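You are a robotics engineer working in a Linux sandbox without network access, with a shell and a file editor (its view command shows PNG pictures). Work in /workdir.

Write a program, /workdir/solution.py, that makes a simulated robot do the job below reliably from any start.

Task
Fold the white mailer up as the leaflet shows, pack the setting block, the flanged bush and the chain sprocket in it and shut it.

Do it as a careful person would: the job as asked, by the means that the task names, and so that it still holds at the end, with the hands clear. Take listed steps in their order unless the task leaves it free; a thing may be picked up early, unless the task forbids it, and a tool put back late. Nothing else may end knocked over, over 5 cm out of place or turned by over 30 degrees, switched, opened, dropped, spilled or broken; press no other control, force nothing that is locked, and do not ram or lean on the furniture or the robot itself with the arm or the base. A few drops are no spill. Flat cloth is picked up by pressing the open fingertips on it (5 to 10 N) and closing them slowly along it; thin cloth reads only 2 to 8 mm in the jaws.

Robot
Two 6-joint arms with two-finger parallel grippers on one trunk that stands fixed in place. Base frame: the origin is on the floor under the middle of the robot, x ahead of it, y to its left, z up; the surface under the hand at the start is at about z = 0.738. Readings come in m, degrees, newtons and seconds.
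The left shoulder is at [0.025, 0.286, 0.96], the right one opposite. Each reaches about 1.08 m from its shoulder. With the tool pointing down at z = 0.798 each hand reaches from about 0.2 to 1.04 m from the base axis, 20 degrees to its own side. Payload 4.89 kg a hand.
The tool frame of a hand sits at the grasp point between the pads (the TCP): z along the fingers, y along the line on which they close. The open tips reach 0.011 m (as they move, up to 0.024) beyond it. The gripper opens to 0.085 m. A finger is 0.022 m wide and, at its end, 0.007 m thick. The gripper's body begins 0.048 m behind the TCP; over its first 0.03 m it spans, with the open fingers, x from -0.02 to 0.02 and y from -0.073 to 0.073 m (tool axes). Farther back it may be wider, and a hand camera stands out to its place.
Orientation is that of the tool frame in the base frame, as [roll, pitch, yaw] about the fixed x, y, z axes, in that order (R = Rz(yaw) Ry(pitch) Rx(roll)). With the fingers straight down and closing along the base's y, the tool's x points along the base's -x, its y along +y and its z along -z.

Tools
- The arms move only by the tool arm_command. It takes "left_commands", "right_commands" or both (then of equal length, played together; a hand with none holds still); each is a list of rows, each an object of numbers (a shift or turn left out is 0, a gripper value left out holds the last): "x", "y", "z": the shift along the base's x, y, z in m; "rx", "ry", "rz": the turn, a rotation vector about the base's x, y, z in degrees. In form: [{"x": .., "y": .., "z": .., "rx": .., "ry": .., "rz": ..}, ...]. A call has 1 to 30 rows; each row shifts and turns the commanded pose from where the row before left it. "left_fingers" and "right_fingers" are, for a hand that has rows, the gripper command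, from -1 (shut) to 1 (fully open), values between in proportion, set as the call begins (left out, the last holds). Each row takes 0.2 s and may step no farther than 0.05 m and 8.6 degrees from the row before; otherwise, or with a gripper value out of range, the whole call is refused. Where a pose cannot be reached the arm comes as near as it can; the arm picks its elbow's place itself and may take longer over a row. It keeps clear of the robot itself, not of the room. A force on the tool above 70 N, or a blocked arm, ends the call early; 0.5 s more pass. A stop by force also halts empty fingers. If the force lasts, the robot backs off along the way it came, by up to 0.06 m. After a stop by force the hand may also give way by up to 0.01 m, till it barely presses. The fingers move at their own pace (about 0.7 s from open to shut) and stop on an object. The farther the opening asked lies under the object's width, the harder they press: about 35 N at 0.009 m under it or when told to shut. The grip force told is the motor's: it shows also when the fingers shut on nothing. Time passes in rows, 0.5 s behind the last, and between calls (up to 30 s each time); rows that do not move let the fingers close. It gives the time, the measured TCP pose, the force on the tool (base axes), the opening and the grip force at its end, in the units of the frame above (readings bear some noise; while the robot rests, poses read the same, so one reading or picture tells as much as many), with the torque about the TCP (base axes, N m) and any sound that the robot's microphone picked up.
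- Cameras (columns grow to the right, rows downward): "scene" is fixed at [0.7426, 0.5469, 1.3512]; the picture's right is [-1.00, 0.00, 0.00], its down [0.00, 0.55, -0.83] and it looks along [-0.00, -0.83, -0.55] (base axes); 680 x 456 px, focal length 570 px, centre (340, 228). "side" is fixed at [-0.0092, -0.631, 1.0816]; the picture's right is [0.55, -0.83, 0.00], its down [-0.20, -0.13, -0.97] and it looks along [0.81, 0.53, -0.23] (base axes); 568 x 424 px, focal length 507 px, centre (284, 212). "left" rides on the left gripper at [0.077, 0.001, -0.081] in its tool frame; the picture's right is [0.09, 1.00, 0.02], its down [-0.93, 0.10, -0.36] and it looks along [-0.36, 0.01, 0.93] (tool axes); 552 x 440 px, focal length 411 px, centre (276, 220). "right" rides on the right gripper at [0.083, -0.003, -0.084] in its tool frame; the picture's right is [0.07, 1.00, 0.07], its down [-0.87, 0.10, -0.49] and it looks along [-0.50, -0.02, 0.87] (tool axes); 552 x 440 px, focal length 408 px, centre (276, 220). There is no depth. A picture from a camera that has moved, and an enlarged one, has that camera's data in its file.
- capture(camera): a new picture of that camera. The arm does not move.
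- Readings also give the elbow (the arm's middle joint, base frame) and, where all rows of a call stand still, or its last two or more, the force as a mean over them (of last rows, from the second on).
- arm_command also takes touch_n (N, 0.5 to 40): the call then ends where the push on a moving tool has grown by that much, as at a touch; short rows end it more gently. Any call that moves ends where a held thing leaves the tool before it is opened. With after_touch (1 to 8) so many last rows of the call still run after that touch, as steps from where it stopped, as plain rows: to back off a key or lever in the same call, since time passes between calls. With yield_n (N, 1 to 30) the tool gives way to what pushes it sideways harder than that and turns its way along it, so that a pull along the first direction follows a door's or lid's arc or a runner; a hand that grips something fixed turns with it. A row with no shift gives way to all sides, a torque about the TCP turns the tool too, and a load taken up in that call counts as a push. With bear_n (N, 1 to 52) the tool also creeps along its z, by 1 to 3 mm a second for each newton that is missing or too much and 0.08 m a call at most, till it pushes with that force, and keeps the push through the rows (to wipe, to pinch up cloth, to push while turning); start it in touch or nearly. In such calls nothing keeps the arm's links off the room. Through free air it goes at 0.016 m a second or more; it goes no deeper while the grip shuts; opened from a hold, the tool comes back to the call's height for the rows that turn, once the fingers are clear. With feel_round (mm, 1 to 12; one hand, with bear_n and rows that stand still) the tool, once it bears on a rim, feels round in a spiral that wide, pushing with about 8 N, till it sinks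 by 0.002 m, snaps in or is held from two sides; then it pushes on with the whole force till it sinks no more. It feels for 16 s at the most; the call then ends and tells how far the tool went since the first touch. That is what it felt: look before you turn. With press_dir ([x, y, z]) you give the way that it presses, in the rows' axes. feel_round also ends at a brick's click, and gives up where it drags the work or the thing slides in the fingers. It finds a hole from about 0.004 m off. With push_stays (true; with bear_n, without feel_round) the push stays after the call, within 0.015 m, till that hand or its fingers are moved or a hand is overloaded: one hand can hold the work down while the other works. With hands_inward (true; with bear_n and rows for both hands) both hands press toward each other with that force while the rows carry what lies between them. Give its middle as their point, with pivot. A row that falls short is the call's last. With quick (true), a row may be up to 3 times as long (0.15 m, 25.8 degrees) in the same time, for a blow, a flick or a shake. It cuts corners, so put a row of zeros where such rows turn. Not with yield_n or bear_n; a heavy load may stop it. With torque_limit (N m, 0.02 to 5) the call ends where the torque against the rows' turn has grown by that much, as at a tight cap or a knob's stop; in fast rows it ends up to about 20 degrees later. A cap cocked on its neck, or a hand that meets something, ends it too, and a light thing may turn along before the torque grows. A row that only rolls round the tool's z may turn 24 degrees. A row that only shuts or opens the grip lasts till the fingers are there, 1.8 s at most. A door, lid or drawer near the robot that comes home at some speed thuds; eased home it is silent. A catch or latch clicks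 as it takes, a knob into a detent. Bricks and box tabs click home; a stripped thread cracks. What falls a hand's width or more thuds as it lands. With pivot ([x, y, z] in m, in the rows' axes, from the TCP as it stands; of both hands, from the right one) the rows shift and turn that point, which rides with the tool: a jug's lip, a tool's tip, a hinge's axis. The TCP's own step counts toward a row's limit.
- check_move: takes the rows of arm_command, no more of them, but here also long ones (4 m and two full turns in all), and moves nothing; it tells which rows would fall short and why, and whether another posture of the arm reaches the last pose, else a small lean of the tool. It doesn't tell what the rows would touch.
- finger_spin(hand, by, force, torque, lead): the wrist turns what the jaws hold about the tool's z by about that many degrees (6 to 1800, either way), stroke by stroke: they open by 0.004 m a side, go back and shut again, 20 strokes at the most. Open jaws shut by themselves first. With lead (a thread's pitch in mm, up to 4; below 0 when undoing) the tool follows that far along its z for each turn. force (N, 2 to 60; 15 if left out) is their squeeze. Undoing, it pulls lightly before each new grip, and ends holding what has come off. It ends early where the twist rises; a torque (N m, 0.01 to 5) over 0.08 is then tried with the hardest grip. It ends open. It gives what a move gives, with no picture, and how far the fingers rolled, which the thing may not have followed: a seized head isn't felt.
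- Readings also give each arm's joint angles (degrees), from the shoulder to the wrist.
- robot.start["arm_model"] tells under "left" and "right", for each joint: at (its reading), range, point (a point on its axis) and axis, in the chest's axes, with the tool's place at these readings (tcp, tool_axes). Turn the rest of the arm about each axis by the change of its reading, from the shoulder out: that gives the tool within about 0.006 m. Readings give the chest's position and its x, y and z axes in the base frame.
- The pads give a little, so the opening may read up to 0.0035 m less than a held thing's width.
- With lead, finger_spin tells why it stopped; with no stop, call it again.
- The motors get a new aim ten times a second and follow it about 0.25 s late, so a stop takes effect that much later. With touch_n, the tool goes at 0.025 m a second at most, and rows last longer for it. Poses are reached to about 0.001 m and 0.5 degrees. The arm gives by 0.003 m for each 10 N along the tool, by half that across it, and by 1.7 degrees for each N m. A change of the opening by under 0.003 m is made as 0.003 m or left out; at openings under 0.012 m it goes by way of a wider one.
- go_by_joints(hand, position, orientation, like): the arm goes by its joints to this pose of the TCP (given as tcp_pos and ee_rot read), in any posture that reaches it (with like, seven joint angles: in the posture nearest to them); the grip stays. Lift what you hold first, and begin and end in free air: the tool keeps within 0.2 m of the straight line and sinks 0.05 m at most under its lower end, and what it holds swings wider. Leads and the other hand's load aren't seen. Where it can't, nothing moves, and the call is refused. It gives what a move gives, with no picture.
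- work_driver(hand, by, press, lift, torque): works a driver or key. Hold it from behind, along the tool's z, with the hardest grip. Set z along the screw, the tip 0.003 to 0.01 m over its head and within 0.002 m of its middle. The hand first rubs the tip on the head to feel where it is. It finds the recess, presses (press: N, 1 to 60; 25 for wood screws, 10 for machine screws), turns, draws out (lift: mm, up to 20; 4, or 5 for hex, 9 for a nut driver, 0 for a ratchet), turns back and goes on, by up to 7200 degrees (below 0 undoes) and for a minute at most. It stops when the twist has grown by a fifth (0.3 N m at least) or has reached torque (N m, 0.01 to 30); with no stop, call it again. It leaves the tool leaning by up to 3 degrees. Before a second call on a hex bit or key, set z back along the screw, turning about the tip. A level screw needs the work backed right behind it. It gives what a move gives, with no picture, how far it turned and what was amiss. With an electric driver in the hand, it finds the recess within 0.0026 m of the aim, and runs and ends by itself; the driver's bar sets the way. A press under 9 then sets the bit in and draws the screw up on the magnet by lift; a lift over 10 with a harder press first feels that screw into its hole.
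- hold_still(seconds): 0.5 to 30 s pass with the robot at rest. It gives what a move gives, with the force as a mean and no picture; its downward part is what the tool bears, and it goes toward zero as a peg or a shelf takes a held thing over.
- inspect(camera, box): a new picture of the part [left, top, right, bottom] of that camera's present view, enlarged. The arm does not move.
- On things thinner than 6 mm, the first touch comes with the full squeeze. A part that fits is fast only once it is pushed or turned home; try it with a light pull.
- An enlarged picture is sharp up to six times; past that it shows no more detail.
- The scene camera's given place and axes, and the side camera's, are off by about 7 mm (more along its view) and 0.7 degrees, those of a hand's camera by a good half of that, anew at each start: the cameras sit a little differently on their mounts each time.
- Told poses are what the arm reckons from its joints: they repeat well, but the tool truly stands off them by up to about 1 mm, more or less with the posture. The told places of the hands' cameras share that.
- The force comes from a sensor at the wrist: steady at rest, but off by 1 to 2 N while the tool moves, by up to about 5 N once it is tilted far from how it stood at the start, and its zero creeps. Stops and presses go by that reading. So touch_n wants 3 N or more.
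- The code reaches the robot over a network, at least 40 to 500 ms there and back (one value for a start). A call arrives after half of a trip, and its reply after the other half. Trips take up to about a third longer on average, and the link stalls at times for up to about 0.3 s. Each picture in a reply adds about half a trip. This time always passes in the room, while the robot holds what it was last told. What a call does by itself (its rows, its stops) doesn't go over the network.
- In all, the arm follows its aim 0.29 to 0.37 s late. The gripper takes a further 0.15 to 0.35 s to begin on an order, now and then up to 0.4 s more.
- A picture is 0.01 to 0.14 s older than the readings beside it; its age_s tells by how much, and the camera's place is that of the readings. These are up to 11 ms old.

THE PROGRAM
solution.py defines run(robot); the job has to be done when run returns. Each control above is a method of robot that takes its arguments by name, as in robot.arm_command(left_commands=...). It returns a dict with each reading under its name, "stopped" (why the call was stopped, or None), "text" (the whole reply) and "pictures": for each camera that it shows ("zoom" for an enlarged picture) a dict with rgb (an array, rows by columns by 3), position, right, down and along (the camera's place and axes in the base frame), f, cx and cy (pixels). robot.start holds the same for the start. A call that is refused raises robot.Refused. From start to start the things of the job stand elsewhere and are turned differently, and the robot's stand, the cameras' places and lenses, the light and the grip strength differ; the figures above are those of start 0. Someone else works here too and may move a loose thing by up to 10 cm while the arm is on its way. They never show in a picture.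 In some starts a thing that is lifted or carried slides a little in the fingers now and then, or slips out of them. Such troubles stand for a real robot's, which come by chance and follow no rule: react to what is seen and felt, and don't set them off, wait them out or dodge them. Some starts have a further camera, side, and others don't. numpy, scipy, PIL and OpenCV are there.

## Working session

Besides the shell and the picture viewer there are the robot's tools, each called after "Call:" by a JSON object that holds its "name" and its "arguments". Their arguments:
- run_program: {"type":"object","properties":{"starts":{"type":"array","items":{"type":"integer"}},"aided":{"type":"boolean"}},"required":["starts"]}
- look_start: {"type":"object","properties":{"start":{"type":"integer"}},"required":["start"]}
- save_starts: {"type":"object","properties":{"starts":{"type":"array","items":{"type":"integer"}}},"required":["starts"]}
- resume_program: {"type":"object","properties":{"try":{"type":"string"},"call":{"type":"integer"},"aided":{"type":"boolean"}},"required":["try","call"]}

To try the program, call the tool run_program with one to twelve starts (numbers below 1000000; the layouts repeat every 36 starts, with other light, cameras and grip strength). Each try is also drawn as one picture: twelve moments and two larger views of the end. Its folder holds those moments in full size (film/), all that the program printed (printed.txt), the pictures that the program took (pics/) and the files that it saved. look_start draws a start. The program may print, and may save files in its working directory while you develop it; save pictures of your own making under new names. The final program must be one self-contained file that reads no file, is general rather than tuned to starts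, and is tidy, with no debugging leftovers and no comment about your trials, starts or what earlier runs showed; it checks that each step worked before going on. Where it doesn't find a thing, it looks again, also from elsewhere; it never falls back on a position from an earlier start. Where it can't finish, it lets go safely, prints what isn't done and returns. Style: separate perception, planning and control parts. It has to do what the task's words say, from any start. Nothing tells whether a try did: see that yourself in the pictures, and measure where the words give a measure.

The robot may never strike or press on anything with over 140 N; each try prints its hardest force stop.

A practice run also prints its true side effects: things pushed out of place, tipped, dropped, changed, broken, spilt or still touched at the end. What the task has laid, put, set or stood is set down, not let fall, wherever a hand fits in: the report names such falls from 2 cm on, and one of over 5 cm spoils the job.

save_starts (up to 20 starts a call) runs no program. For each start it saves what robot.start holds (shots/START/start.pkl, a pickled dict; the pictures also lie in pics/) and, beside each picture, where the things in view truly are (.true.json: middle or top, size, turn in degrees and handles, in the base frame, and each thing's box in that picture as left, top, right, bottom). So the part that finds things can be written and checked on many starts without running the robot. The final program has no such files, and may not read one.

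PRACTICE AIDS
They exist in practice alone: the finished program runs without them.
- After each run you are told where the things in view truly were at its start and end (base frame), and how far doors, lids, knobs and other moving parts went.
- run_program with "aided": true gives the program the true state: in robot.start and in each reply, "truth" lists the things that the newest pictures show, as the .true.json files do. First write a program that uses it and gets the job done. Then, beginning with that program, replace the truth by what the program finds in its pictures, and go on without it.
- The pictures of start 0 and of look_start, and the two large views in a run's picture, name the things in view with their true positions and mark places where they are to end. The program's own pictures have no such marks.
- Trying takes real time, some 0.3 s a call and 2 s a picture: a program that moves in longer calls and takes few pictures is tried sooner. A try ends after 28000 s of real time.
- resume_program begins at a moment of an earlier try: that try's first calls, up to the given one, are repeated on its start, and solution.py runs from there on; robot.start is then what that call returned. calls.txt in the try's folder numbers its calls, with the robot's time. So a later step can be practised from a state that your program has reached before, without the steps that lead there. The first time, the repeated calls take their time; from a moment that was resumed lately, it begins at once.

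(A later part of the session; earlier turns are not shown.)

Call:
{"name": "run_program", "arguments": {"starts": [479,480,481,482,483,484,485,486,487,488,489,490]}}

```text
start 479: the program ran to its end; ended at 1145 s after 528 calls; force stops 0; side effects: none; picture: runs/078_start479/film.png
truly, at the start (base frame, m): white mailer middle [0.74, 0.026, 0.741], turned 172.0 degrees; setting block middle [0.651, 0.231, 0.749], turned 38.0 degrees; white mailer inside top [0.74, 0.022, 0.742], turned 172.0 degrees; flanged bush middle [0.833, 0.32, 0.75], turned 167.0 degrees; chain sprocket middle [1.027, -0.237, 0.749], turned -92.0 degrees; white mailer right lid wing middle [0.631, -0.112, 0.741], turned to 0.0 degrees (shut 90.0, open 0.0); white mailer right back ear middle [0.629, -0.034, 0.741], turned to 0.0 degrees (shut 90.0, open 0.0); white mailer lid middle [0.72, -0.124, 0.741], turned to -0.0 degrees (shut 90.0, open 0.0); white mailer tuck flap middle [0.71, -0.193, 0.741], turned to -0.0 degrees (shut 90.0, open 0.0); white mailer right inner wall middle [0.579, 0.048, 0.741], turned to -0.0 degrees (shut 90.0, open 0.0); white mailer right wall top middle [0.606, 0.044, 0.741], turned to -0.0 degrees (shut 90.0, open 0.0); white mailer right outer wall middle [0.633, 0.04, 0.741], turned to -0.0 degrees (shut 90.0, open 0.0); white mailer back wall middle [0.73, -0.05, 0.741], turned to -0.0 degrees (shut 90.0, open 0.0); white mailer right front ear middle [0.649, 0.113, 0.741], turned to -0.0 degrees (shut 90.0, open 0.0); white mailer left lid wing middle [0.808, -0.137, 0.741], turned to 0.0 degrees (shut 90.0, open 0.0); white mailer left back ear middle [0.831, -0.062, 0.741], turned to 0.0 degrees (shut 90.0, open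 0.0)
truly, at the end (base frame, m): white mailer middle [0.679, 0.013, 0.741], turned -82.0 degrees; setting block middle [0.66, -0.003, 0.751], turned 98.0 degrees; white mailer inside top [0.683, 0.014, 0.742], turned -82.0 degrees; flanged bush middle [0.706, -0.013, 0.753], turned -178.0 degrees; chain sprocket middle [0.694, 0.049, 0.751], turned -94.0 degrees
truly, parts that move: white mailer right lid wing turns from 90 (shut) to 0 (open) degrees: 0 at the start, 0 to 154.5 on the way, 92.5 at the end; white mailer right back ear turns from 90 (shut) to 0 (open) degrees: 0 at the start, -1.4 to 166.9 on the way, 89.4 at the end; white mailer lid turns from 90 (shut) to 0 (open) degrees: -0 at the start, -0.4 to 91.5 on the way, 91.5 at the end; white mailer tuck flap turns from 90 (shut) to 0 (open) degrees: -0 at the start, -0 to 97.3 on the way, 87.9 at the end; white mailer right inner wall turns from 90 (shut) to 0 (open) degrees: -0 at the start, -0 to 109.7 on the way, 85.5 at the end; white mailer right wall top turns from 90 (shut) to 0 (open) degrees: -0 at the start, -0 to 99.4 on the way, 93.7 at the end; white mailer right outer wall turns from 90 (shut) to 0 (open) degrees: -0 at the start, -0.5 to 90.5 on the way, 89.4 at the end; white mailer back wall turns from 90 (shut) to 0 (open) degrees: -0 at the start, -0 to 136.4 on the way, 91.2 at the end
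The mailer is folded, packed and shut.

start 480: the program ran to its end; ended at 1222 s after 522 calls; force stops 1, the hardest at 70 N; side effects: none; picture: runs/078_start480/film.png
truly, at the start (base frame, m): white mailer middle [0.776, 0.251, 0.745], turned 130.0 degrees; setting block middle [0.831, 0.432, 0.753], turned 169.0 degrees; white mailer inside top [0.773, 0.249, 0.747], turned 130.0 degrees; flanged bush middle [0.87, 0.516, 0.753], turned 98.0 degrees; chain sprocket middle [0.764, -0.048, 0.753], turned 33.0 degrees; white mailer tuck flap middle [0.607, 0.109, 0.745], turned to -0.0 degrees (shut 90.0, open 0.0); white mailer right inner wall middle [0.672, 0.376, 0.745], turned to 0.0 degrees (shut 90.0, open 0.0); white mailer left lid wing middle [0.718, 0.085, 0.745], turned to 0.0 degrees (shut 90.0, open 0.0); white mailer lid middle [0.661, 0.155, 0.745], turned to -0.0 degrees (shut 90.0, open 0.0); white mailer right wall top middle [0.689, 0.355, 0.745], turned to 0.0 degrees (shut 90.0, open 0.0); white mailer right outer wall middle [0.707, 0.334, 0.745], turned to -0.0 degrees (shut 90.0, open 0.0); white mailer right front ear middle [0.768, 0.377, 0.745], turned to -0.0 degrees (shut 90.0, open 0.0); white mailer right lid wing middle [0.603, 0.222, 0.745], turned to 0.0 degrees (shut 90.0, open 0.0); white mailer right back ear middle [0.654, 0.282, 0.745], turned to 0.0 degrees (shut 90.0, open 0.0); white mailer back wall middle [0.718, 0.202, 0.745], turned to -0.0 degrees (shut 90.0, open 0.0); white mailer left back ear middle [0.785, 0.125, 0.745], turned to 0.0 degrees (shut 90.0, open 0.0)
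truly, at the end (base frame, m): white mailer middle [0.714, 0.014, 0.745], turned -81.0 degrees; setting block middle [0.696, -0.001, 0.756], turned 99.0 degrees; white mailer inside top [0.718, 0.015, 0.747], turned -81.0 degrees; flanged bush middle [0.742, -0.012, 0.756], turned 100.0 degrees; chain sprocket middle [0.731, 0.05, 0.756], turned 26.0 degrees
truly, parts that move: white mailer tuck flap turns from 90 (shut) to 0 (open) degrees: -0 at the start, -0 to 97.9 on the way, 87.9 at the end; white mailer right inner wall turns from 90 (shut) to 0 (open) degrees: 0 at the start, 0 to 111.2 on the way, 85.1 at the end; white mailer left lid wing turns from 90 (shut) to 0 (open) degrees: 0 at the start, -3.7 to 154.3 on the way, 92.4 at the end; white mailer lid turns from 90 (shut) to 0 (open) degrees: -0 at the start, -0.6 to 91.5 on the way, 91.5 at the end; white mailer right wall top turns from 90 (shut) to 0 (open) degrees: 0 at the start, 0 to 99.2 on the way, 94 at the end; white mailer right outer wall turns from 90 (shut) to 0 (open) degrees: -0 at the start, -0.7 to 90.3 on the way, 89.4 at the end; white mailer right front ear turns from 90 (shut) to 0 (open) degrees: -0 at the start, -6.3 to 172 on the way, 89.5 at the end; white mailer right lid wing turns from 90 (shut) to 0 (open) degrees: 0 at the start, 0 to 153 on the way, 91.6 at the end
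The mailer is folded, packed and shut.

start 481: the program ran to its end; ended at 1128 s after 487 calls; force stops 0; side effects: none; picture: runs/078_start481/film.png
truly, at the start (base frame, m): white mailer middle [0.792, 0.178, 0.742], turned -95.0 degrees; setting block middle [0.895, 0.413, 0.751], turned 4.0 degrees; white mailer inside top [0.796, 0.177, 0.744], turned -95.0 degrees; flanged bush middle [0.71, 0.4, 0.75], turned 99.0 degrees; chain sprocket middle [0.975, -0.293, 0.75], turned 103.0 degrees; white mailer left front ear middle [0.727, 0.286, 0.742], turned to -0.0 degrees (shut 90.0, open 0.0); white mailer left inner wall middle [0.807, 0.34, 0.742], turned to 0.0 degrees (shut 90.0, open 0.0); white mailer right inner wall middle [0.777, 0.016, 0.742], turned to 0.0 degrees (shut 90.0, open 0.0); white mailer right front ear middle [0.708, 0.083, 0.742], turned to -0.0 degrees (shut 90.0, open 0.0); white mailer left wall top middle [0.805, 0.313, 0.742], turned to -0.0 degrees (shut 90.0, open 0.0); white mailer right wall top middle [0.779, 0.042, 0.742], turned to -0.0 degrees (shut 90.0, open 0.0); white mailer left outer wall middle [0.802, 0.285, 0.742], turned to -0.0 degrees (shut 90.0, open 0.0); white mailer right outer wall middle [0.782, 0.07, 0.742], turned to -0.0 degrees (shut 90.0, open 0.0); white mailer front wall middle [0.717, 0.185, 0.742], turned to 0.0 degrees (shut 90.0, open 0.0); white mailer left back ear middle [0.876, 0.272, 0.742], turned to 0.0 degrees (shut 90.0, open 0.0); white mailer right back ear middle [0.857, 0.069, 0.742], turned to 0.0 degrees (shut 90.0, open 0.0)
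truly, at the end (base frame, m): white mailer middle [0.706, 0.01, 0.742], turned -86.0 degrees; setting block middle [0.683, -0.006, 0.754], turned 94.0 degrees; white mailer inside top [0.71, 0.01, 0.744], turned -86.0 degrees; flanged bush middle [0.731, -0.02, 0.753], turned 104.0 degrees; chain sprocket middle [0.727, 0.044, 0.753], turned 99.0 degrees
truly, parts that move: white mailer left front ear turns from 90 (shut) to 0 (open) degrees: -0 at the start, -2.9 to 164.4 on the way, 89.4 at the end; white mailer left inner wall turns from 90 (shut) to 0 (open) degrees: 0 at the start, 0 to 109.6 on the way, 85.8 at the end; white mailer right inner wall turns from 90 (shut) to 0 (open) degrees: 0 at the start, 0 to 110.4 on the way, 85 at the end; white mailer right front ear turns from 90 (shut) to 0 (open) degrees: -0 at the start, -5.2 to 172 on the way, 89.4 at the end; white mailer left wall top turns from 90 (shut) to 0 (open) degrees: -0 at the start, -0 to 95.1 on the way, 93.3 at the end; white mailer right wall top turns from 90 (shut) to 0 (open) degrees: -0 at the start, -0 to 99.4 on the way, 94.1 at the end; white mailer left outer wall turns from 90 (shut) to 0 (open) degrees: -0 at the start, -1.8 to 90.4 on the way, 89.4 at the end; white mailer right outer wall turns from 90 (shut) to 0 (open) degrees: -0 at the start, -0.5 to 90.5 on the way, 89.4 at the end
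The mailer is folded, packed and shut.

start 482: the program ran to its end; ended at 1145 s after 517 calls; force stops 0; side effects: none; picture: runs/078_start482/film.png
truly, at the start (base frame, m): white mailer middle [0.803, -0.184, 0.742], turned 14.0 degrees; setting block middle [0.92, 0.071, 0.751], turned -37.0 degrees; white mailer inside top [0.802, -0.18, 0.744], turned 14.0 degrees; flanged bush middle [0.847, -0.301, 0.751], turned -150.0 degrees; chain sprocket middle [0.862, 0.209, 0.751], turned -18.0 degrees; white mailer left front ear middle [0.722, -0.281, 0.742], turned to -0.0 degrees (shut 90.0, open 0.0); white mailer left inner wall middle [0.645, -0.223, 0.742], turned to 0.0 degrees (shut 90.0, open 0.0); white mailer left wall top middle [0.671, -0.217, 0.742], turned to -0.0 degrees (shut 90.0, open 0.0); white mailer left outer wall middle [0.699, -0.21, 0.742], turned to -0.0 degrees (shut 90.0, open 0.0); white mailer front wall middle [0.822, -0.257, 0.742], turned to 0.0 degrees (shut 90.0, open 0.0); white mailer left back ear middle [0.686, -0.136, 0.742], turned to 0.0 degrees (shut 90.0, open 0.0); white mailer tuck flap middle [0.75, 0.031, 0.742], turned to -0.0 degrees (shut 90.0, open 0.0); white mailer right front ear middle [0.92, -0.232, 0.742], turned to -0.0 degrees (shut 90.0, open 0.0); white mailer left lid wing middle [0.68, -0.058, 0.742], turned to 0.0 degrees (shut 90.0, open 0.0); white mailer back wall middle [0.785, -0.11, 0.742], turned to -0.0 degrees (shut 90.0, open 0.0); white mailer right outer wall middle [0.908, -0.158, 0.742], turned to -0.0 degrees (shut 90.0, open 0.0)
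truly, at the end (base frame, m): white mailer middle [0.666, 0.003, 0.742], turned -86.0 degrees; setting block middle [0.644, -0.011, 0.754], turned -86.0 degrees; white mailer inside top [0.67, 0.004, 0.744], turned -86.0 degrees; flanged bush middle [0.691, -0.024, 0.754], turned -151.0 degrees; chain sprocket middle [0.686, 0.037, 0.754], turned 0.0 degrees
truly, parts that move: white mailer left front ear turns from 90 (shut) to 0 (open) degrees: -0 at the start, -2.7 to 164.2 on the way, 89.4 at the end; white mailer left inner wall turns from 90 (shut) to 0 (open) degrees: 0 at the start, 0 to 109.6 on the way, 96.9 at the end; white mailer left wall top turns from 90 (shut) to 0 (open) degrees: -0 at the start, -0 to 94.9 on the way, 82.1 at the end; white mailer left outer wall turns from 90 (shut) to 0 (open) degrees: -0 at the start, -1.8 to 90.4 on the way, 89.5 at the end; white mailer front wall turns from 90 (shut) to 0 (open) degrees: 0 at the start, 0 to 137.4 on the way, 89.3 at the end; white mailer left back ear turns from 90 (shut) to 0 (open) degrees: 0 at the start, -4.3 to 165.9 on the way, 89.4 at the end; white mailer tuck flap turns from 90 (shut) to 0 (open) degrees: -0 at the start, -0 to 97.4 on the way, 87.9 at the end; white mailer right front ear turns from 90 (shut) to 0 (open) degrees: -0 at the start, -5.1 to 166.4 on the way, 89.4 at the end
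The mailer is folded, packed and shut.

start 483: the program ran to its end; ended at 1118 s after 533 calls; force stops 0; side effects: none; picture: runs/078_start483/film.png
truly, at the start (base frame, m): white mailer middle [0.785, 0.011, 0.743], turned -121.0 degrees; setting block middle [0.832, 0.259, 0.751], turned -144.0 degrees; white mailer inside top [0.788, 0.009, 0.745], turned -121.0 degrees; flanged bush middle [0.776, -0.208, 0.752], turned 0.0 degrees; chain sprocket middle [0.965, 0.105, 0.751], turned -164.0 degrees; white mailer left front ear middle [0.774, 0.137, 0.743], turned to -0.0 degrees (shut 90.0, open 0.0); white mailer right inner wall middle [0.7, -0.128, 0.743], turned to 0.0 degrees (shut 90.0, open 0.0); white mailer right wall top middle [0.714, -0.105, 0.743], turned to -0.0 degrees (shut 90.0, open 0.0); white mailer left inner wall middle [0.87, 0.15, 0.743], turned to 0.0 degrees (shut 90.0, open 0.0); white mailer right front ear middle [0.668, -0.037, 0.743], turned to -0.0 degrees (shut 90.0, open 0.0); white mailer left wall top middle [0.855, 0.127, 0.743], turned to -0.0 degrees (shut 90.0, open 0.0); white mailer right outer wall middle [0.729, -0.081, 0.743], turned to -0.0 degrees (shut 90.0, open 0.0); white mailer left outer wall middle [0.841, 0.103, 0.743], turned to -0.0 degrees (shut 90.0, open 0.0); white mailer front wall middle [0.72, 0.051, 0.743], turned to 0.0 degrees (shut 90.0, open 0.0); white mailer right back ear middle [0.795, -0.115, 0.743], turned to 0.0 degrees (shut 90.0, open 0.0)
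truly, at the end (base frame, m): white mailer middle [0.676, -0.014, 0.743], turned -101.0 degrees; setting block middle [0.653, -0.023, 0.753], turned -101.0 degrees; white mailer inside top [0.68, -0.015, 0.745], turned -101.0 degrees; flanged bush middle [0.694, -0.048, 0.755], turned -21.0 degrees; chain sprocket middle [0.705, 0.013, 0.754], turned -156.0 degrees
truly, parts that move: white mailer left front ear turns from 90 (shut) to 0 (open) degrees: -0 at the start, -5.3 to 166.6 on the way, 89.4 at the end; white mailer right inner wall turns from 90 (shut) to 0 (open) degrees: 0 at the start, 0 to 110.1 on the way, 86.5 at the end; white mailer right wall top turns from 90 (shut) to 0 (open) degrees: -0 at the start, -0 to 94.5 on the way, 92.6 at the end; white mailer left inner wall turns from 90 (shut) to 0 (open) degrees: 0 at the start, 0 to 108.9 on the way, 85.1 at the end; white mailer right front ear turns from 90 (shut) to 0 (open) degrees: -0 at the start, -2.7 to 166.3 on the way, 89.4 at the end; white mailer left wall top turns from 90 (shut) to 0 (open) degrees: -0 at the start, -0 to 99.4 on the way, 94 at the end; white mailer right outer wall turns from 90 (shut) to 0 (open) degrees: -0 at the start, -1.6 to 90.5 on the way, 89.4 at the end; white mailer left outer wall turns from 90 (shut) to 0 (open) degrees: -0 at the start, -0.5 to 90.5 on the way, 89.4 at the end
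The setting block slipped out of the fingers and is looked for again.
The mailer is folded, packed and shut.

start 484: the program ran to its end; ended at 1190 s after 548 calls; force stops 0; side effects: none; picture: runs/078_start484/film.png
truly, at the start (base frame, m): white mailer middle [0.748, 0.048, 0.748], turned -71.0 degrees; setting block middle [1.016, 0.165, 0.755], turned 60.0 degrees; white mailer inside top [0.752, 0.049, 0.749], turned -71.0 degrees; flanged bush middle [0.695, -0.262, 0.756], turned -23.0 degrees; chain sprocket middle [0.78, 0.263, 0.756], turned -174.0 degrees; white mailer right inner wall middle [0.8, -0.107, 0.748], turned to 0.0 degrees (shut 90.0, open 0.0); white mailer right front ear middle [0.71, -0.073, 0.748], turned to -0.0 degrees (shut 90.0, open 0.0); white mailer right wall top middle [0.792, -0.081, 0.748], turned to -0.0 degrees (shut 90.0, open 0.0); white mailer left front ear middle [0.645, 0.121, 0.748], turned to -0.0 degrees (shut 90.0, open 0.0); white mailer right outer wall middle [0.783, -0.055, 0.748], turned to -0.0 degrees (shut 90.0, open 0.0); white mailer left inner wall middle [0.697, 0.202, 0.748], turned to 0.0 degrees (shut 90.0, open 0.0); white mailer left wall top middle [0.705, 0.176, 0.748], turned to -0.0 degrees (shut 90.0, open 0.0); white mailer left outer wall middle [0.714, 0.15, 0.748], turned to -0.0 degrees (shut 90.0, open 0.0); white mailer right back ear middle [0.852, -0.026, 0.748], turned to 0.0 degrees (shut 90.0, open 0.0); white mailer front wall middle [0.677, 0.023, 0.748], turned to 0.0 degrees (shut 90.0, open 0.0); white mailer left back ear middle [0.787, 0.168, 0.748], turned to 0.0 degrees (shut 90.0, open 0.0)
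truly, at the end (base frame, m): white mailer middle [0.681, -0.009, 0.747], turned -98.0 degrees; setting block middle [0.657, -0.019, 0.758], turned 82.0 degrees; white mailer inside top [0.685, -0.01, 0.749], turned -98.0 degrees; flanged bush middle [0.7, -0.042, 0.759], turned -38.0 degrees; chain sprocket middle [0.707, 0.019, 0.759], turned -177.0 degrees
truly, parts that move: white mailer right inner wall turns from 90 (shut) to 0 (open) degrees: 0 at the start, 0 to 109.6 on the way, 86.9 at the end; white mailer right front ear turns from 90 (shut) to 0 (open) degrees: -0 at the start, -2.8 to 166.8 on the way, 89.4 at the end; white mailer right wall top turns from 90 (shut) to 0 (open) degrees: -0 at the start, -0 to 93.8 on the way, 92.2 at the end; white mailer left front ear turns from 90 (shut) to 0 (open) degrees: -0 at the start, -5.9 to 172 on the way, 89.4 at the end; white mailer right outer wall turns from 90 (shut) to 0 (open) degrees: -0 at the start, -1.9 to 90.5 on the way, 89.4 at the end; white mailer left inner wall turns from 90 (shut) to 0 (open) degrees: 0 at the start, 0 to 110.3 on the way, 85.6 at the end; white mailer left wall top turns from 90 (shut) to 0 (open) degrees: -0 at the start, -0 to 99 on the way, 93.5 at the end; white mailer left outer wall turns from 90 (shut) to 0 (open) degrees: -0 at the start, -0.6 to 90.4 on the way, 89.4 at the end
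The mailer is folded, packed and shut.

start 485: the program ran to its end; ended at 1236 s after 530 calls; force stops 0; side effects: none; picture: runs/078_start485/film.png
truly, at the start (base frame, m): white mailer middle [0.802, -0.019, 0.739], turned 33.0 degrees; setting block middle [0.924, 0.349, 0.748], turned -42.0 degrees; white mailer inside top [0.8, -0.016, 0.741], turned 33.0 degrees; flanged bush middle [0.833, -0.35, 0.748], turned -1.0 degrees; chain sprocket middle [0.825, 0.211, 0.747], turned 158.0 degrees; white mailer left inner wall middle [0.666, -0.108, 0.739], turned to 0.0 degrees (shut 90.0, open 0.0); white mailer left wall top middle [0.688, -0.093, 0.739], turned to -0.0 degrees (shut 90.0, open 0.0); white mailer left front ear middle [0.757, -0.137, 0.739], turned to -0.0 degrees (shut 90.0, open 0.0); white mailer left outer wall middle [0.712, -0.078, 0.739], turned to -0.0 degrees (shut 90.0, open 0.0); white mailer left back ear middle [0.676, -0.012, 0.739], turned to 0.0 degrees (shut 90.0, open 0.0); white mailer tuck flap middle [0.682, 0.167, 0.739], turned to -0.0 degrees (shut 90.0, open 0.0); white mailer lid middle [0.72, 0.107, 0.739], turned to -0.0 degrees (shut 90.0, open 0.0); white mailer left lid wing middle [0.645, 0.059, 0.739], turned to 0.0 degrees (shut 90.0, open 0.0); white mailer front wall middle [0.844, -0.082, 0.739], turned to 0.0 degrees (shut 90.0, open 0.0); white mailer right lid wing middle [0.795, 0.157, 0.739], turned to 0.0 degrees (shut 90.0, open 0.0); white mailer back wall middle [0.761, 0.045, 0.739], turned to -0.0 degrees (shut 90.0, open 0.0)
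truly, at the end (base frame, m): white mailer middle [0.659, -0.001, 0.739], turned -91.0 degrees; setting block middle [0.635, -0.013, 0.75], turned -91.0 degrees; white mailer inside top [0.663, -0.001, 0.741], turned -91.0 degrees; flanged bush middle [0.683, -0.031, 0.751], turned -8.0 degrees; chain sprocket middle [0.683, 0.032, 0.75], turned 168.0 degrees
truly, parts that move: white mailer left inner wall turns from 90 (shut) to 0 (open) degrees: 0 at the start, 0 to 109.9 on the way, 85 at the end; white mailer left wall top turns from 90 (shut) to 0 (open) degrees: -0 at the start, -0.1 to 99.4 on the way, 94.2 at the end; white mailer left front ear turns from 90 (shut) to 0 (open) degrees: -0 at the start, -5.9 to 167.6 on the way, 89.4 at the end; white mailer left outer wall turns from 90 (shut) to 0 (open) degrees: -0 at the start, -0.7 to 90.5 on the way, 89.4 at the end; white mailer left back ear turns from 90 (shut) to 0 (open) degrees: 0 at the start, -1.2 to 167.6 on the way, 89.4 at the end; white mailer tuck flap turns from 90 (shut) to 0 (open) degrees: -0 at the start, -0 to 97.7 on the way, 87.9 at the end; white mailer lid turns from 90 (shut) to 0 (open) degrees: -0 at the start, -0.8 to 91.5 on the way, 91.5 at the end; white mailer left lid wing turns from 90 (shut) to 0 (open) degrees: 0 at the start, 0 to 152.3 on the way, 91.2 at the end
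The mailer is folded, packed and shut.

start 486: the program ran to its end; ended at 1224 s after 533 calls; force stops 0; side effects: none; picture: runs/078_start486/film.png
truly, at the start (base frame, m): white mailer middle [0.77, 0.145, 0.739], turned -96.0 degrees; setting block middle [0.827, -0.098, 0.748], turned 167.0 degrees; white mailer inside top [0.774, 0.145, 0.741], turned -96.0 degrees; flanged bush middle [0.781, 0.546, 0.747], turned -180.0 degrees; chain sprocket middle [0.827, 0.479, 0.747], turned -47.0 degrees; white mailer left front ear middle [0.707, 0.255, 0.739], turned to -0.0 degrees (shut 90.0, open 0.0); white mailer right inner wall middle [0.753, -0.017, 0.739], turned to 0.0 degrees (shut 90.0, open 0.0); white mailer right wall top middle [0.756, 0.01, 0.739], turned to -0.0 degrees (shut 90.0, open 0.0); white mailer right front ear middle [0.685, 0.052, 0.739], turned to -0.0 degrees (shut 90.0, open 0.0); white mailer right outer wall middle [0.759, 0.038, 0.739], turned to -0.0 degrees (shut 90.0, open 0.0); white mailer front wall middle [0.695, 0.153, 0.739], turned to 0.0 degrees (shut 90.0, open 0.0); white mailer left inner wall middle [0.787, 0.307, 0.739], turned to 0.0 degrees (shut 90.0, open 0.0); white mailer left wall top middle [0.785, 0.28, 0.739], turned to -0.0 degrees (shut 90.0, open 0.0); white mailer left outer wall middle [0.782, 0.253, 0.739], turned to -0.0 degrees (shut 90.0, open 0.0); white mailer right back ear middle [0.833, 0.036, 0.739], turned to 0.0 degrees (shut 90.0, open 0.0)
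truly, at the end (base frame, m): white mailer middle [0.715, 0.025, 0.739], turned -76.0 degrees; setting block middle [0.696, 0.008, 0.751], turned 104.0 degrees; white mailer inside top [0.719, 0.026, 0.741], turned -76.0 degrees; flanged bush middle [0.746, 0.002, 0.75], turned -175.0 degrees; chain sprocket middle [0.727, 0.062, 0.75], turned -33.0 degrees
truly, parts that move: white mailer left front ear turns from 90 (shut) to 0 (open) degrees: -0 at the start, -2.6 to 164.7 on the way, 89.4 at the end; white mailer right inner wall turns from 90 (shut) to 0 (open) degrees: 0 at the start, 0 to 109.7 on the way, 85.1 at the end; white mailer right wall top turns from 90 (shut) to 0 (open) degrees: -0 at the start, -0 to 99.3 on the way, 94 at the end; white mailer right front ear turns from 90 (shut) to 0 (open) degrees: -0 at the start, -5.5 to 167.4 on the way, 89.4 at the end; white mailer right outer wall turns from 90 (shut) to 0 (open) degrees: -0 at the start, -0.6 to 90.4 on the way, 89.4 at the end; white mailer front wall turns from 90 (shut) to 0 (open) degrees: 0 at the start, -0.1 to 137.5 on the way, 89.3 at the end; white mailer left inner wall turns from 90 (shut) to 0 (open) degrees: 0 at the start, 0 to 110.1 on the way, 85.6 at the end; white mailer left wall top turns from 90 (shut) to 0 (open) degrees: -0 at the start, -0 to 98.8 on the way, 93.5 at the end
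The mailer is folded, packed and shut.

start 487: the program ran to its end; ended at 1116 s after 503 calls; force stops 1, the hardest at 70 N; side effects: none; picture: runs/078_start487/film.png
truly, at the start (base frame, m): white mailer middle [0.752, 0.075, 0.743], turned -107.0 degrees; setting block middle [0.764, 0.295, 0.751], turned -156.0 degrees; white mailer inside top [0.756, 0.074, 0.745], turned -107.0 degrees; flanged bush middle [0.833, 0.307, 0.753], turned 165.0 degrees; chain sprocket middle [0.807, -0.352, 0.751], turned 132.0 degrees; white mailer left front ear middle [0.71, 0.194, 0.743], turned to -0.0 degrees (shut 90.0, open 0.0); white mailer right inner wall middle [0.706, -0.081, 0.743], turned to 0.0 degrees (shut 90.0, open 0.0); white mailer left inner wall middle [0.799, 0.231, 0.743], turned to 0.0 degrees (shut 90.0, open 0.0); white mailer right front ear middle [0.652, -0.001, 0.743], turned to -0.0 degrees (shut 90.0, open 0.0); white mailer front wall middle [0.68, 0.097, 0.743], turned to 0.0 degrees (shut 90.0, open 0.0); white mailer left wall top middle [0.791, 0.205, 0.743], turned to -0.0 degrees (shut 90.0, open 0.0); white mailer right wall top middle [0.714, -0.055, 0.743], turned to -0.0 degrees (shut 90.0, open 0.0); white mailer left outer wall middle [0.783, 0.179, 0.743], turned to -0.0 degrees (shut 90.0, open 0.0); white mailer right outer wall middle [0.721, -0.028, 0.743], turned to -0.0 degrees (shut 90.0, open 0.0); white mailer right back ear middle [0.795, -0.044, 0.743], turned to 0.0 degrees (shut 90.0, open 0.0); white mailer left back ear middle [0.853, 0.152, 0.743], turned to 0.0 degrees (shut 90.0, open 0.0)
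truly, at the end (base frame, m): white mailer middle [0.671, 0.009, 0.743], turned -86.0 degrees; setting block middle [0.649, -0.007, 0.754], turned -86.0 degrees; white mailer inside top [0.675, 0.009, 0.745], turned -86.0 degrees; flanged bush middle [0.695, -0.02, 0.755], turned 177.0 degrees; chain sprocket middle [0.691, 0.042, 0.754], turned 130.0 degrees
truly, parts that move: white mailer left front ear turns from 90 (shut) to 0 (open) degrees: -0 at the start, -2.7 to 166.3 on the way, 89.4 at the end; white mailer right inner wall turns from 90 (shut) to 0 (open) degrees: 0 at the start, 0 to 109.9 on the way, 85.1 at the end; white mailer left inner wall turns from 90 (shut) to 0 (open) degrees: 0 at the start, 0 to 110 on the way, 86.1 at the end; white mailer right front ear turns from 90 (shut) to 0 (open) degrees: -0 at the start, -5.6 to 172 on the way, 89.4 at the end; white mailer front wall turns from 90 (shut) to 0 (open) degrees: 0 at the start, 0 to 137.6 on the way, 89.3 at the end; white mailer left wall top turns from 90 (shut) to 0 (open) degrees: -0 at the start, -0 to 98 on the way, 93 at the end; white mailer right wall top turns from 90 (shut) to 0 (open) degrees: -0 at the start, -0 to 99.3 on the way, 94.1 at the end; white mailer left outer wall turns from 90 (shut) to 0 (open) degrees: -0 at the start, -1.8 to 90.4 on the way, 89.4 at the end
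The mailer is folded, packed and shut.

start 488: the program ran to its end; ended at 1075 s after 484 calls; force stops 0; side effects: none; picture: runs/078_start488/film.png
truly, at the start (base frame, m): white mailer middle [0.736, 0.183, 0.733], turned -59.0 degrees; setting block middle [0.837, 0.511, 0.742], turned 116.0 degrees; white mailer inside top [0.74, 0.185, 0.735], turned -59.0 degrees; flanged bush middle [0.836, -0.073, 0.742], turned -37.0 degrees; chain sprocket middle [0.766, 0.415, 0.741], turned 106.0 degrees; white mailer left inner wall middle [0.653, 0.323, 0.733], turned to 0.0 degrees (shut 90.0, open 0.0); white mailer left wall top middle [0.667, 0.3, 0.733], turned to -0.0 degrees (shut 90.0, open 0.0); white mailer left outer wall middle [0.681, 0.276, 0.733], turned to -0.0 degrees (shut 90.0, open 0.0); white mailer left back ear middle [0.748, 0.309, 0.733], turned to 0.0 degrees (shut 90.0, open 0.0); white mailer left front ear middle [0.62, 0.233, 0.733], turned to -0.0 degrees (shut 90.0, open 0.0); white mailer left lid wing middle [0.821, 0.338, 0.733], turned to 0.0 degrees (shut 90.0, open 0.0); white mailer right front ear middle [0.724, 0.057, 0.733], turned to -0.0 degrees (shut 90.0, open 0.0); white mailer front wall middle [0.671, 0.145, 0.733], turned to 0.0 degrees (shut 90.0, open 0.0); white mailer back wall middle [0.802, 0.222, 0.733], turned to -0.0 degrees (shut 90.0, open 0.0); white mailer right inner wall middle [0.819, 0.043, 0.733], turned to 0.0 degrees (shut 90.0, open 0.0); white mailer right wall top middle [0.806, 0.067, 0.733], turned to -0.0 degrees (shut 90.0, open 0.0)
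truly, at the end (base frame, m): white mailer middle [0.718, 0.018, 0.733], turned -78.0 degrees; setting block middle [0.698, 0.0, 0.745], turned 102.0 degrees; white mailer inside top [0.722, 0.019, 0.735], turned -78.0 degrees; flanged bush middle [0.748, -0.007, 0.745], turned -41.0 degrees; chain sprocket middle [0.734, 0.054, 0.744], turned 118.0 degrees
truly, parts that move: white mailer left inner wall turns from 90 (shut) to 0 (open) degrees: 0 at the start, 0 to 108 on the way, 85.5 at the end; white mailer left wall top turns from 90 (shut) to 0 (open) degrees: -0 at the start, -0 to 98.9 on the way, 93.6 at the end; white mailer left outer wall turns from 90 (shut) to 0 (open) degrees: -0 at the start, -1.7 to 90.6 on the way, 89.4 at the end; white mailer left back ear turns from 90 (shut) to 0 (open) degrees: 0 at the start, -4.4 to 167.4 on the way, 89.4 at the end; white mailer left front ear turns from 90 (shut) to 0 (open) degrees: -0 at the start, -2.6 to 164.8 on the way, 89.4 at the end; white mailer left lid wing turns from 90 (shut) to 0 (open) degrees: 0 at the start, -3.3 to 154.8 on the way, 92.7 at the end; white mailer right front ear turns from 90 (shut) to 0 (open) degrees: -0 at the start, -4.9 to 172 on the way, 89.4 at the end; white mailer front wall turns from 90 (shut) to 0 (open) degrees: 0 at the start, 0 to 137.3 on the way, 89.3 at the end
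The mailer is folded, packed and shut.

start 489: the program ran to its end; ended at 1168 s after 533 calls; force stops 1, the hardest at 77 N; side effects: none; picture: runs/078_start489/film.png
truly, at the start (base frame, m): white mailer middle [0.744, 0.07, 0.738], turned 17.0 degrees; setting block middle [0.756, -0.153, 0.745], turned -40.0 degrees; white mailer inside top [0.743, 0.074, 0.739], turned 17.0 degrees; flanged bush middle [0.815, 0.409, 0.746], turned -9.0 degrees; chain sprocket middle [0.753, 0.356, 0.745], turned 132.0 degrees; white mailer tuck flap middle [0.681, 0.282, 0.738], turned to -0.0 degrees (shut 90.0, open 0.0); white mailer lid middle [0.701, 0.214, 0.738], turned to -0.0 degrees (shut 90.0, open 0.0); white mailer right lid wing middle [0.787, 0.24, 0.738], turned to 0.0 degrees (shut 90.0, open 0.0); white mailer left inner wall middle [0.588, 0.023, 0.738], turned to -0.0 degrees (shut 90.0, open 0.0); white mailer left lid wing middle [0.615, 0.189, 0.738], turned to 0.0 degrees (shut 90.0, open 0.0); white mailer left front ear middle [0.668, -0.031, 0.738], turned to -0.0 degrees (shut 90.0, open 0.0); white mailer left wall top middle [0.614, 0.031, 0.738], turned to -0.0 degrees (shut 90.0, open 0.0); white mailer left outer wall middle [0.641, 0.039, 0.738], turned to -0.0 degrees (shut 90.0, open 0.0); white mailer back wall middle [0.723, 0.143, 0.738], turned to -0.0 degrees (shut 90.0, open 0.0); white mailer right back ear middle [0.821, 0.17, 0.738], turned to 0.0 degrees (shut 90.0, open 0.0); white mailer left back ear middle [0.625, 0.112, 0.738], turned to 0.0 degrees (shut 90.0, open 0.0)
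truly, at the end (base frame, m): white mailer middle [0.668, -0.001, 0.738], turned -96.0 degrees; setting block middle [0.645, -0.011, 0.748], turned -96.0 degrees; white mailer inside top [0.672, -0.002, 0.739], turned -96.0 degrees; flanged bush middle [0.69, -0.033, 0.748], turned -14.0 degrees; chain sprocket middle [0.694, 0.03, 0.748], turned 132.0 degrees
truly, parts that move: white mailer tuck flap turns from 90 (shut) to 0 (open) degrees: -0 at the start, -0 to 97.9 on the way, 87.9 at the end; white mailer lid turns from 90 (shut) to 0 (open) degrees: -0 at the start, -1 to 91.5 on the way, 91.5 at the end; white mailer right lid wing turns from 90 (shut) to 0 (open) degrees: 0 at the start, -3.4 to 155.2 on the way, 93 at the end; white mailer left inner wall turns from 90 (shut) to 0 (open) degrees: -0 at the start, -0 to 110.1 on the way, 85.1 at the end; white mailer left lid wing turns from 90 (shut) to 0 (open) degrees: 0 at the start, 0 to 153.8 on the way, 92.1 at the end; white mailer left front ear turns from 90 (shut) to 0 (open) degrees: -0 at the start, -5.9 to 172 on the way, 89.4 at the end; white mailer left wall top turns from 90 (shut) to 0 (open) degrees: -0 at the start, -0 to 99.5 on the way, 94.1 at the end; white mailer left outer wall turns from 90 (shut) to 0 (open) degrees: -0 at the start, -0.6 to 90.5 on the way, 89.4 at the end
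The mailer is folded, packed and shut.

start 490: the program ran to its end; ended at 1016 s after 474 calls; force stops 0; side effects: none; picture: runs/078_start490/film.png
truly, at the start (base frame, m): white mailer middle [0.782, 0.045, 0.75], turned -4.0 degrees; setting block middle [0.743, 0.463, 0.757], turned -24.0 degrees; white mailer inside top [0.782, 0.049, 0.751], turned -4.0 degrees; flanged bush middle [0.633, 0.412, 0.759], turned -75.0 degrees; chain sprocket middle [0.914, -0.101, 0.758], turned -53.0 degrees; white mailer left front ear middle [0.675, -0.022, 0.75], turned to -0.0 degrees (shut 90.0, open 0.0); white mailer left inner wall middle [0.62, 0.057, 0.75], turned to -0.0 degrees (shut 90.0, open 0.0); white mailer left wall top middle [0.647, 0.055, 0.75], turned to -0.0 degrees (shut 90.0, open 0.0); white mailer left outer wall middle [0.674, 0.053, 0.75], turned to -0.0 degrees (shut 90.0, open 0.0); white mailer front wall middle [0.777, -0.03, 0.75], turned to 0.0 degrees (shut 90.0, open 0.0); white mailer left back ear middle [0.686, 0.127, 0.75], turned to 0.0 degrees (shut 90.0, open 0.0); white mailer left lid wing middle [0.704, 0.203, 0.75], turned to 0.0 degrees (shut 90.0, open 0.0); white mailer tuck flap middle [0.798, 0.266, 0.75], turned to -0.0 degrees (shut 90.0, open 0.0); white mailer back wall middle [0.788, 0.121, 0.75], turned to -0.0 degrees (shut 90.0, open 0.0); white mailer lid middle [0.793, 0.195, 0.75], turned to -0.0 degrees (shut 90.0, open 0.0); white mailer right front ear middle [0.879, -0.037, 0.75], turned to -0.0 degrees (shut 90.0, open 0.0)
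truly, at the end (base frame, m): white mailer middle [0.69, 0.019, 0.75], turned -79.0 degrees; setting block middle [0.673, 0.002, 0.76], turned -79.0 degrees; white mailer inside top [0.694, 0.019, 0.751], turned -79.0 degrees; flanged bush middle [0.72, -0.007, 0.762], turned -64.0 degrees; chain sprocket middle [0.706, 0.054, 0.761], turned -60.0 degrees
truly, parts that move: white mailer left front ear turns from 90 (shut) to 0 (open) degrees: -0 at the start, -2.8 to 166.4 on the way, 89.4 at the end; white mailer left inner wall turns from 90 (shut) to 0 (open) degrees: -0 at the start, -0 to 108.6 on the way, 86 at the end; white mailer left wall top turns from 90 (shut) to 0 (open) degrees: -0 at the start, -0 to 98.9 on the way, 93.1 at the end; white mailer left outer wall turns from 90 (shut) to 0 (open) degrees: -0 at the start, -2 to 90.6 on the way, 89.4 at the end; white mailer front wall turns from 90 (shut) to 0 (open) degrees: 0 at the start, -0.1 to 137.7 on the way, 89.3 at the end; white mailer left back ear turns from 90 (shut) to 0 (open) degrees: 0 at the start, -5.4 to 165.1 on the way, 89.4 at the end; white mailer left lid wing turns from 90 (shut) to 0 (open) degrees: 0 at the start, -3.4 to 155.1 on the way, 92.9 at the end; white mailer tuck flap turns from 90 (shut) to 0 (open) degrees: -0 at the start, -0 to 96.8 on the way, 87.9 at the end
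The mailer is folded, packed and shut.
```

```bash
cd /workdir; ls runs/078_start482 runs/078_start482/pics | tr '\n' ' ' | cut -c1-600; echo; awk '{printf "%s:%s%s ", $1, int($2), ($4=="arm_command"?"":"-" substr($4,1,4))}' runs/078_start482/calls.txt | tr ' ' '\n' | sed -n 200,380p | tr '\n' ' '; echo; grep -h 'heard' runs/07[24]*/log.txt runs/06[01]*/log.txt | awk '{print $3, $NF}' | sort | uniq -c; sed -n '/STEP roll_sides/,/STEP pack/p' runs/074_start464/log.txt | sed -n '50,200p' | cut -c1-150
```

```text
runs/078_start482: calls.txt film film.png pics printed.txt solution.py  runs/078_start482/pics: 000_left.json 000_left.png 000_right.json 000_right.png 000_scene.json 000_scene.png 000_side.json 000_side.png 005_left.json 005_left.png 007_left.json 007_left.png 010_left.json 010_left.png 012_left.json 012_left.png 015_left.json 015_left.png 019_right.json 019_right.png 021_right.json 021_right.png 024_right.json 024_right.png 026_right.json 026_right.png 029_right.json 029_right.png 040_left.json 040_left.png 044_right.json 044_right.png 048_left.json 048_left.png 052_right.json 052_right.png

200:470 201:471 202:475 203:477 204:481-hold 205:483 206:484 207:488 208:488-capt 209:491 210:491-capt 211:493 212:495 213:499 214:504 215:506 216:508 217:510 218:511-capt 219:514 220:514-capt 221:517 222:518 223:522 224:524 225:528-hold 226:529 227:532 228:534 229:535 230:539 231:541 232:545-hold 233:546 234:548 235:551 236:551-capt 237:555 238:555-capt 239:557 240:559 241:562 242:567 243:569 244:570 245:572 246:574 247:575-capt 248:578 249:578-capt 250:579 251:581 252:582 253:583 254:584 255:585 256:588 257:589-capt 258:592 259:592-capt 260:596 261:599 262:603 263:605 264:610 265:612 266:613 267:615 268:616 269:618 270:619 271:620 272:621 273:623 274:624 275:625 276:626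 277:627 278:629 279:630 280:631 281:632 282:633 283:635 284:636 285:637 286:638 287:640 288:641 289:642 290:644 291:646 292:646-capt 293:649 294:650-capt 295:654 296:656 297:658 298:659 299:661 300:662 301:664 302:665 303:667 304:668 305:670 306:672 307:672-capt 308:675 309:676-capt 310:677 311:680 312:680-capt 313:683 314:684-capt 315:688 316:690 317:695 318:696 319:701 320:703 321:705 322:707 323:708 324:709 325:710 326:712 327:713 328:714 329:715 330:717 331:718 332:719 333:720 334:721 335:723 336:724 337:725 338:726 339:728 340:729 341:731 342:732 343:734 344:735-capt 345:738 346:738-capt 347:743 348:744 349:746 350:748 351:750 352:752 353:754 354:755 355:757 356:760 357:762 358:765 359:765-capt 360:768 361:769-capt 362:771 363:774 364:776 365:776-capt 366:777 367:778-capt 368:779 369:781 370:783 371:784 372:786 373:788 374:791 375:792 376:793 377:795 378:797 379:798 380:799 
     32 click_home click
     40 seat_tab click
   314 728.6 observe r [152.6 -15.  181.8] e[-0.2  0.5  0.3] F[0.5 1.3 0.6] w0.0
SEE #58 call 315 agr 0.96 [639.3   3.7 745.8] -79.9 front=91 back=88 rfear=92 rbear=91
   316 733.4 lift_side r [211.7 -40.5  23.9] e[ 0.7 -0.5 -0.3] F[0.1 1.7 1.9] w0.0
   317 736.1 lift_side touch_n r [211.6 -39.6 -17.9] e[ 0.6  0.4 -0.2] F[0.2 1.6 1.7] w0.0
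   318 740.3 lift_side r [133.4  -7.5  70.8] e[ 0.7  0.1 -0.3] F[1.4 1.2 0.5] w0.0
   319 742.0 roll_over r [133.6  -7.6  70.8] e[ 1.  -0.1 -0.3] F[1.7 1.9 0.5] w49.9
   320 747.1 roll_over r [84.4 -6.8 22.9] e[-0.   0.6  0.6] F[-1.3  1.7  2.9] w50.4
   321 749.0 seat_tab r [79.6 -6.2 19.1] e[-0.4 -0.2  0.1] F[-1.5  1.6  1.5] w30.8
   322 750.9 seat_tab r [81.6 -6.5 21.7] e[ 1.7 -0.5  1.7] F[3.2 0.1 5.2] w9.7
   323 752.9 seat_tab r [81.5 -6.6 21.7] e[ 1.5 -0.6 -0.3] F[ 3.4 -0.6  1.8] w9.7
   324 754.2 seat_tab r [81.3 -6.4 21.7] e[ 1.4 -0.4  1.3] F[ 3.  -0.5  1.3] w9.7
   325 755.5 seat_tab r [81.2 -6.1 21.5] e[ 1.2 -0.1  2.7] F[ 3.4 -2.2  5.6] w9.7
   326 756.8 seat_tab r [81.  -6.  21.3] e[ 1. -0.  4.] F[3.5 0.6 7.7] w9.7
   327 758.1 seat_tab r [81.  -6.  21.2] e[ 1.  -0.   5.4] F[ 3.8 -0.2 10.5] w9.7
   328 759.4 seat_tab r [81. -6. 21.] e[1.  0.  6.6] F[ 4.5 -3.2 17.2] w9.7
   329 760.7 seat_tab r [81.  -5.9 20.8] e[1.  0.1 7.7] F[ 4.7 -3.7 19.5] w9.7
   330 762.0 seat_tab r [81.1 -5.8 20.6] e[1.1 0.3 8.7] F[ 4.9 -4.5 19.6] w9.7
   331 763.4 seat_tab r [81.1 -5.7 20.3] e[1.1 0.4 9.5] F[ 5.2 -4.9 23.8] w9.7
   332 764.7 seat_tab r [81.  -5.6 20.2] e[ 1.   0.4 10.3] F[ 4.8 -5.  23.7] w9.7
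   333 766.0 seat_tab r [80.8 -5.4 19.9] e[ 0.9  0.6 10.9] F[ 5.  -5.3 24.5] w9.7
   334 767.3 seat_tab r [80.8 -5.4 19.6] e[ 0.9  0.6 11.3] F[ 5.3 -6.  26.6] w9.7
   335 768.6 seat_tab r [80.9 -5.3 19.3] e[ 0.9  0.7 11.7] F[ 4.7 -4.2 23.7] w9.7 !! heard: click
   336 770.0 seat_tab r [80.9 -5.2 19.1] e[ 0.9  0.8 11.9] F[ 2.7 -4.8 25.1] w9.7
   337 771.3 seat_tab r [80.9 -5.2 18.9] e[ 0.9  0.8 12.1] F[ 4.6 -3.9 25. ] w9.7
   338 772.4 seat_tab r [80.8 -5.4 18.7] e[0.8 0.6 0.9] F[3.7 0.5 2.4] w9.7
   339 774.3 seat_tab r [80.6 -6.1 17.5] e[ 0.6 -0.1 -0.3] F[1.  1.8 0.3] w60.0
   340 775.8 seat_tab r [80.8 -5.7 79.5] e[ 0.8  0.3 -0.5] F[1.1 1.7 0. ] w60.0
   341 778.5 observe r [123.3 -97.8 194.7] e[-0.9  0.1 -0.2] F[1.2 2.3 0.9] w0.0
   343 782.0 observe r [153.  -16.2 182.1] e[ 0.2 -0.7  0.5] F[0.6 1.3 0.3] w0.0
SEE #60 call 344 agr 0.96 [640.    3.7 745.8] -79.6 front=90 back=89
   345 787.3 click_home r [78.4 -5.6 99.7] e[0.4 0.4 0.2] F[1.4 1.6 0.4] w0.0
   346 788.6 click_home r [77.6 -6.1 58.2] e[-0.4 -0.1 -0.8] F[0.7 1.4 0.7] w0.0
   347 791.1 click_home bear_n r [77.3 -5.9 53. ] e[-0.7  0.1 -6.1] F[ 0.2 -2.3 23.6] w0.0
   348 792.4 click_home r [77.5 -6.3 82.1] e[  0.1  -0.5 -10.8] F[0.9 1.8 0.4] w0.0
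   349 794.7 roll_sides r [227.7  -6.2 182.2] e[  0.4  -0.4 -10.6] F[0.8 1.7 0.3] w0.0
   350 796.9 roll_sides bear_n l [-79.5  -7.7  21.6] e[-0.7 -0.  -1.5] F[-0.5 -0.1  1.4] w9.7
   351 799.0 roll_sides l [-80.1  56.9  21.6] e[-0.6 -0.4  0. ] F[-0.8 -2.   2.7] w9.7
   352 800.5 roll_sides l [-80.1  -8.1  21.5] e[-0.6 -0.4 -0.1] F[-0.4 -1.2  0.6] w30.4
   353 802.0 roll_sides l [-79.6  -7.9 100.7] e[ 0.5  0.2 -0.4] F[-0.4 -0.9  0.3] w30.4
   354 805.5 rest l [-438.2 -106.1  320.6] e[ 0.4 -0.1  0.1] F[1.  0.2 0.2] w0.0
STEP pack call 354
```

```bash
cd /workdir; cat > w/peek.py <<'E'
def run(robot):
    s=robot.start
    print(s.get('heard'),s['stopped'],*[(h,s[h+'_tcp_pos'],s[h+'_force'],s[h+'_gripper_width']) for h in ('left','right')])
    T={}
    for c in ('scene','left','right'): T.update({t['name']:t for t in robot.capture(camera=c).get('truth') or []})
    print({k[13:]:round(t['now'],1) for k,t in T.items() if 'now' in t and 'lid' not in k})
    raise SystemExit('test only')
E
cp w/peek.py solution.py; python - <<'E'
import cv2,numpy as np
d='/workdir/runs/078_start482/pics/'
import glob
fs=[glob.glob(d+f'{n}_*.png')[0] for n in (292,294,307,309,359,361)]
ims=[cv2.imread(f)[:340] for f in fs]
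cv2.imwrite('/workdir/w/a.png',np.vstack([np.hstack(ims[i:i+2]) for i in (0,2,4)]))
E
```

```text
Traceback (most recent call last):
  File "<stdin>", line 4, in <module>
IndexError: list index out of range
```

Call:
{"name": "resume_program", "arguments": {"try": "078_start482", "call": 297, "aided": true}}

```text
start 482: the program crashed; ended at 660 s after 3 calls; force stops 0; side effects: spares box right front ear is still touched; spares box right back ear is still touched; spares box left roll is still touched; spares box left inner is still touched; picture: runs/079_start482/film.png
truly, at the start (base frame, m): white mailer middle [0.803, -0.184, 0.742], turned 14.0 degrees; setting block middle [0.92, 0.071, 0.751], turned -37.0 degrees; white mailer inside top [0.802, -0.18, 0.744], turned 14.0 degrees; flanged bush middle [0.847, -0.301, 0.751], turned -150.0 degrees; chain sprocket middle [0.862, 0.209, 0.751], turned -18.0 degrees; white mailer left front ear middle [0.722, -0.281, 0.742], turned to -0.0 degrees (shut 90.0, open 0.0); white mailer left inner wall middle [0.645, -0.223, 0.742], turned to 0.0 degrees (shut 90.0, open 0.0); white mailer left wall top middle [0.671, -0.217, 0.742], turned to -0.0 degrees (shut 90.0, open 0.0); white mailer left outer wall middle [0.699, -0.21, 0.742], turned to -0.0 degrees (shut 90.0, open 0.0); white mailer front wall middle [0.822, -0.257, 0.742], turned to 0.0 degrees (shut 90.0, open 0.0); white mailer left back ear middle [0.686, -0.136, 0.742], turned to 0.0 degrees (shut 90.0, open 0.0); white mailer tuck flap middle [0.75, 0.031, 0.742], turned to -0.0 degrees (shut 90.0, open 0.0); white mailer right front ear middle [0.92, -0.232, 0.742], turned to -0.0 degrees (shut 90.0, open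 0.0); white mailer left lid wing middle [0.68, -0.058, 0.742], turned to 0.0 degrees (shut 90.0, open 0.0); white mailer back wall middle [0.785, -0.11, 0.742], turned to -0.0 degrees (shut 90.0, open 0.0); white mailer right outer wall middle [0.908, -0.158, 0.742], turned to -0.0 degrees (shut 90.0, open 0.0)
truly, at the end (base frame, m): white mailer middle [0.6, 0.003, 0.744], turned -87.0 degrees; setting block middle [0.929, 0.279, 0.751], turned -37.0 degrees; white mailer inside top [0.604, 0.003, 0.746], turned -87.0 degrees; flanged bush middle [0.881, -0.346, 0.751], turned -150.0 degrees; chain sprocket middle [0.862, 0.209, 0.751], turned -18.0 degrees; white mailer right front ear middle [0.575, -0.078, 0.769], turned to 90.2 degrees (shut 90.0, open 0.0); white mailer left wall top middle [0.596, 0.084, 0.792], turned to 82.8 degrees (shut 90.0, open 0.0); white mailer right outer wall middle [0.606, -0.105, 0.746], turned to 0.4 degrees (shut 90.0, open 0.0); white mailer right back ear middle [0.637, -0.074, 0.771], turned to 90.2 degrees (shut 90.0, open 0.0); white mailer left inner wall middle [0.596, 0.08, 0.769], turned to 96.3 degrees (shut 90.0, open 0.0); white mailer left outer wall middle [0.596, 0.087, 0.767], turned to 89.5 degrees (shut 90.0, open 0.0); white mailer left front ear middle [0.566, 0.082, 0.766], turned to 89.4 degrees (shut 90.0, open 0.0); white mailer right wall top middle [0.608, -0.133, 0.747], turned to 0.0 degrees (shut 90.0, open 0.0); white mailer left back ear middle [0.629, 0.085, 0.768], turned to 89.8 degrees (shut 90.0, open 0.0); white mailer left lid wing middle [0.66, 0.098, 0.842], turned to -0.1 degrees (shut 90.0, open 0.0); white mailer right inner wall middle [0.609, -0.16, 0.748], turned to 0.0 degrees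 (shut 90.0, open 0.0)
truly, parts that move: white mailer left front ear turns from 90 (shut) to 0 (open) degrees: -0 at the start, -2.7 to 164.2 on the way, 89.4 at the end; white mailer left inner wall turns from 90 (shut) to 0 (open) degrees: 0 at the start, 0 to 109.6 on the way, 96.3 at the end; white mailer left wall top turns from 90 (shut) to 0 (open) degrees: -0 at the start, -0 to 94.9 on the way, 82.8 at the end; white mailer left outer wall turns from 90 (shut) to 0 (open) degrees: -0 at the start, -1.8 to 90.4 on the way, 89.5 at the end; white mailer front wall turns from 90 (shut) to 0 (open) degrees: 0 at the start, 0 to 137.4 on the way, 88.8 at the end; white mailer left back ear turns from 90 (shut) to 0 (open) degrees: 0 at the start, -4.3 to 165.9 on the way, 89.8 at the end; white mailer tuck flap turns from 90 (shut) to 0 (open) degrees: -0 at the start, -0 to -0 on the way, 0 at the end; white mailer right front ear turns from 90 (shut) to 0 (open) degrees: -0 at the start, -5.1 to 166.4 on the way, 90.2 at the end
click None ('left', [0.5882, 0.0782, 0.8179], [-2.7, -1.9, 23.7], 0.0) ('right', [0.5956, -0.0771, 0.7743], [-0.6, 0.1, -0.3], 0.0032)
{'right front ear': 90.2, 'left wall top': 82.5, 'right outer wall': 0.4, 'right back ear': 90.2, 'left inner wall': 96.6, 'left outer wall': 89.5, 'left front ear': 89.4, 'right wall top': 0.0, 'left back ear': 89.8, 'right inner wall': 0.0}
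test only
```

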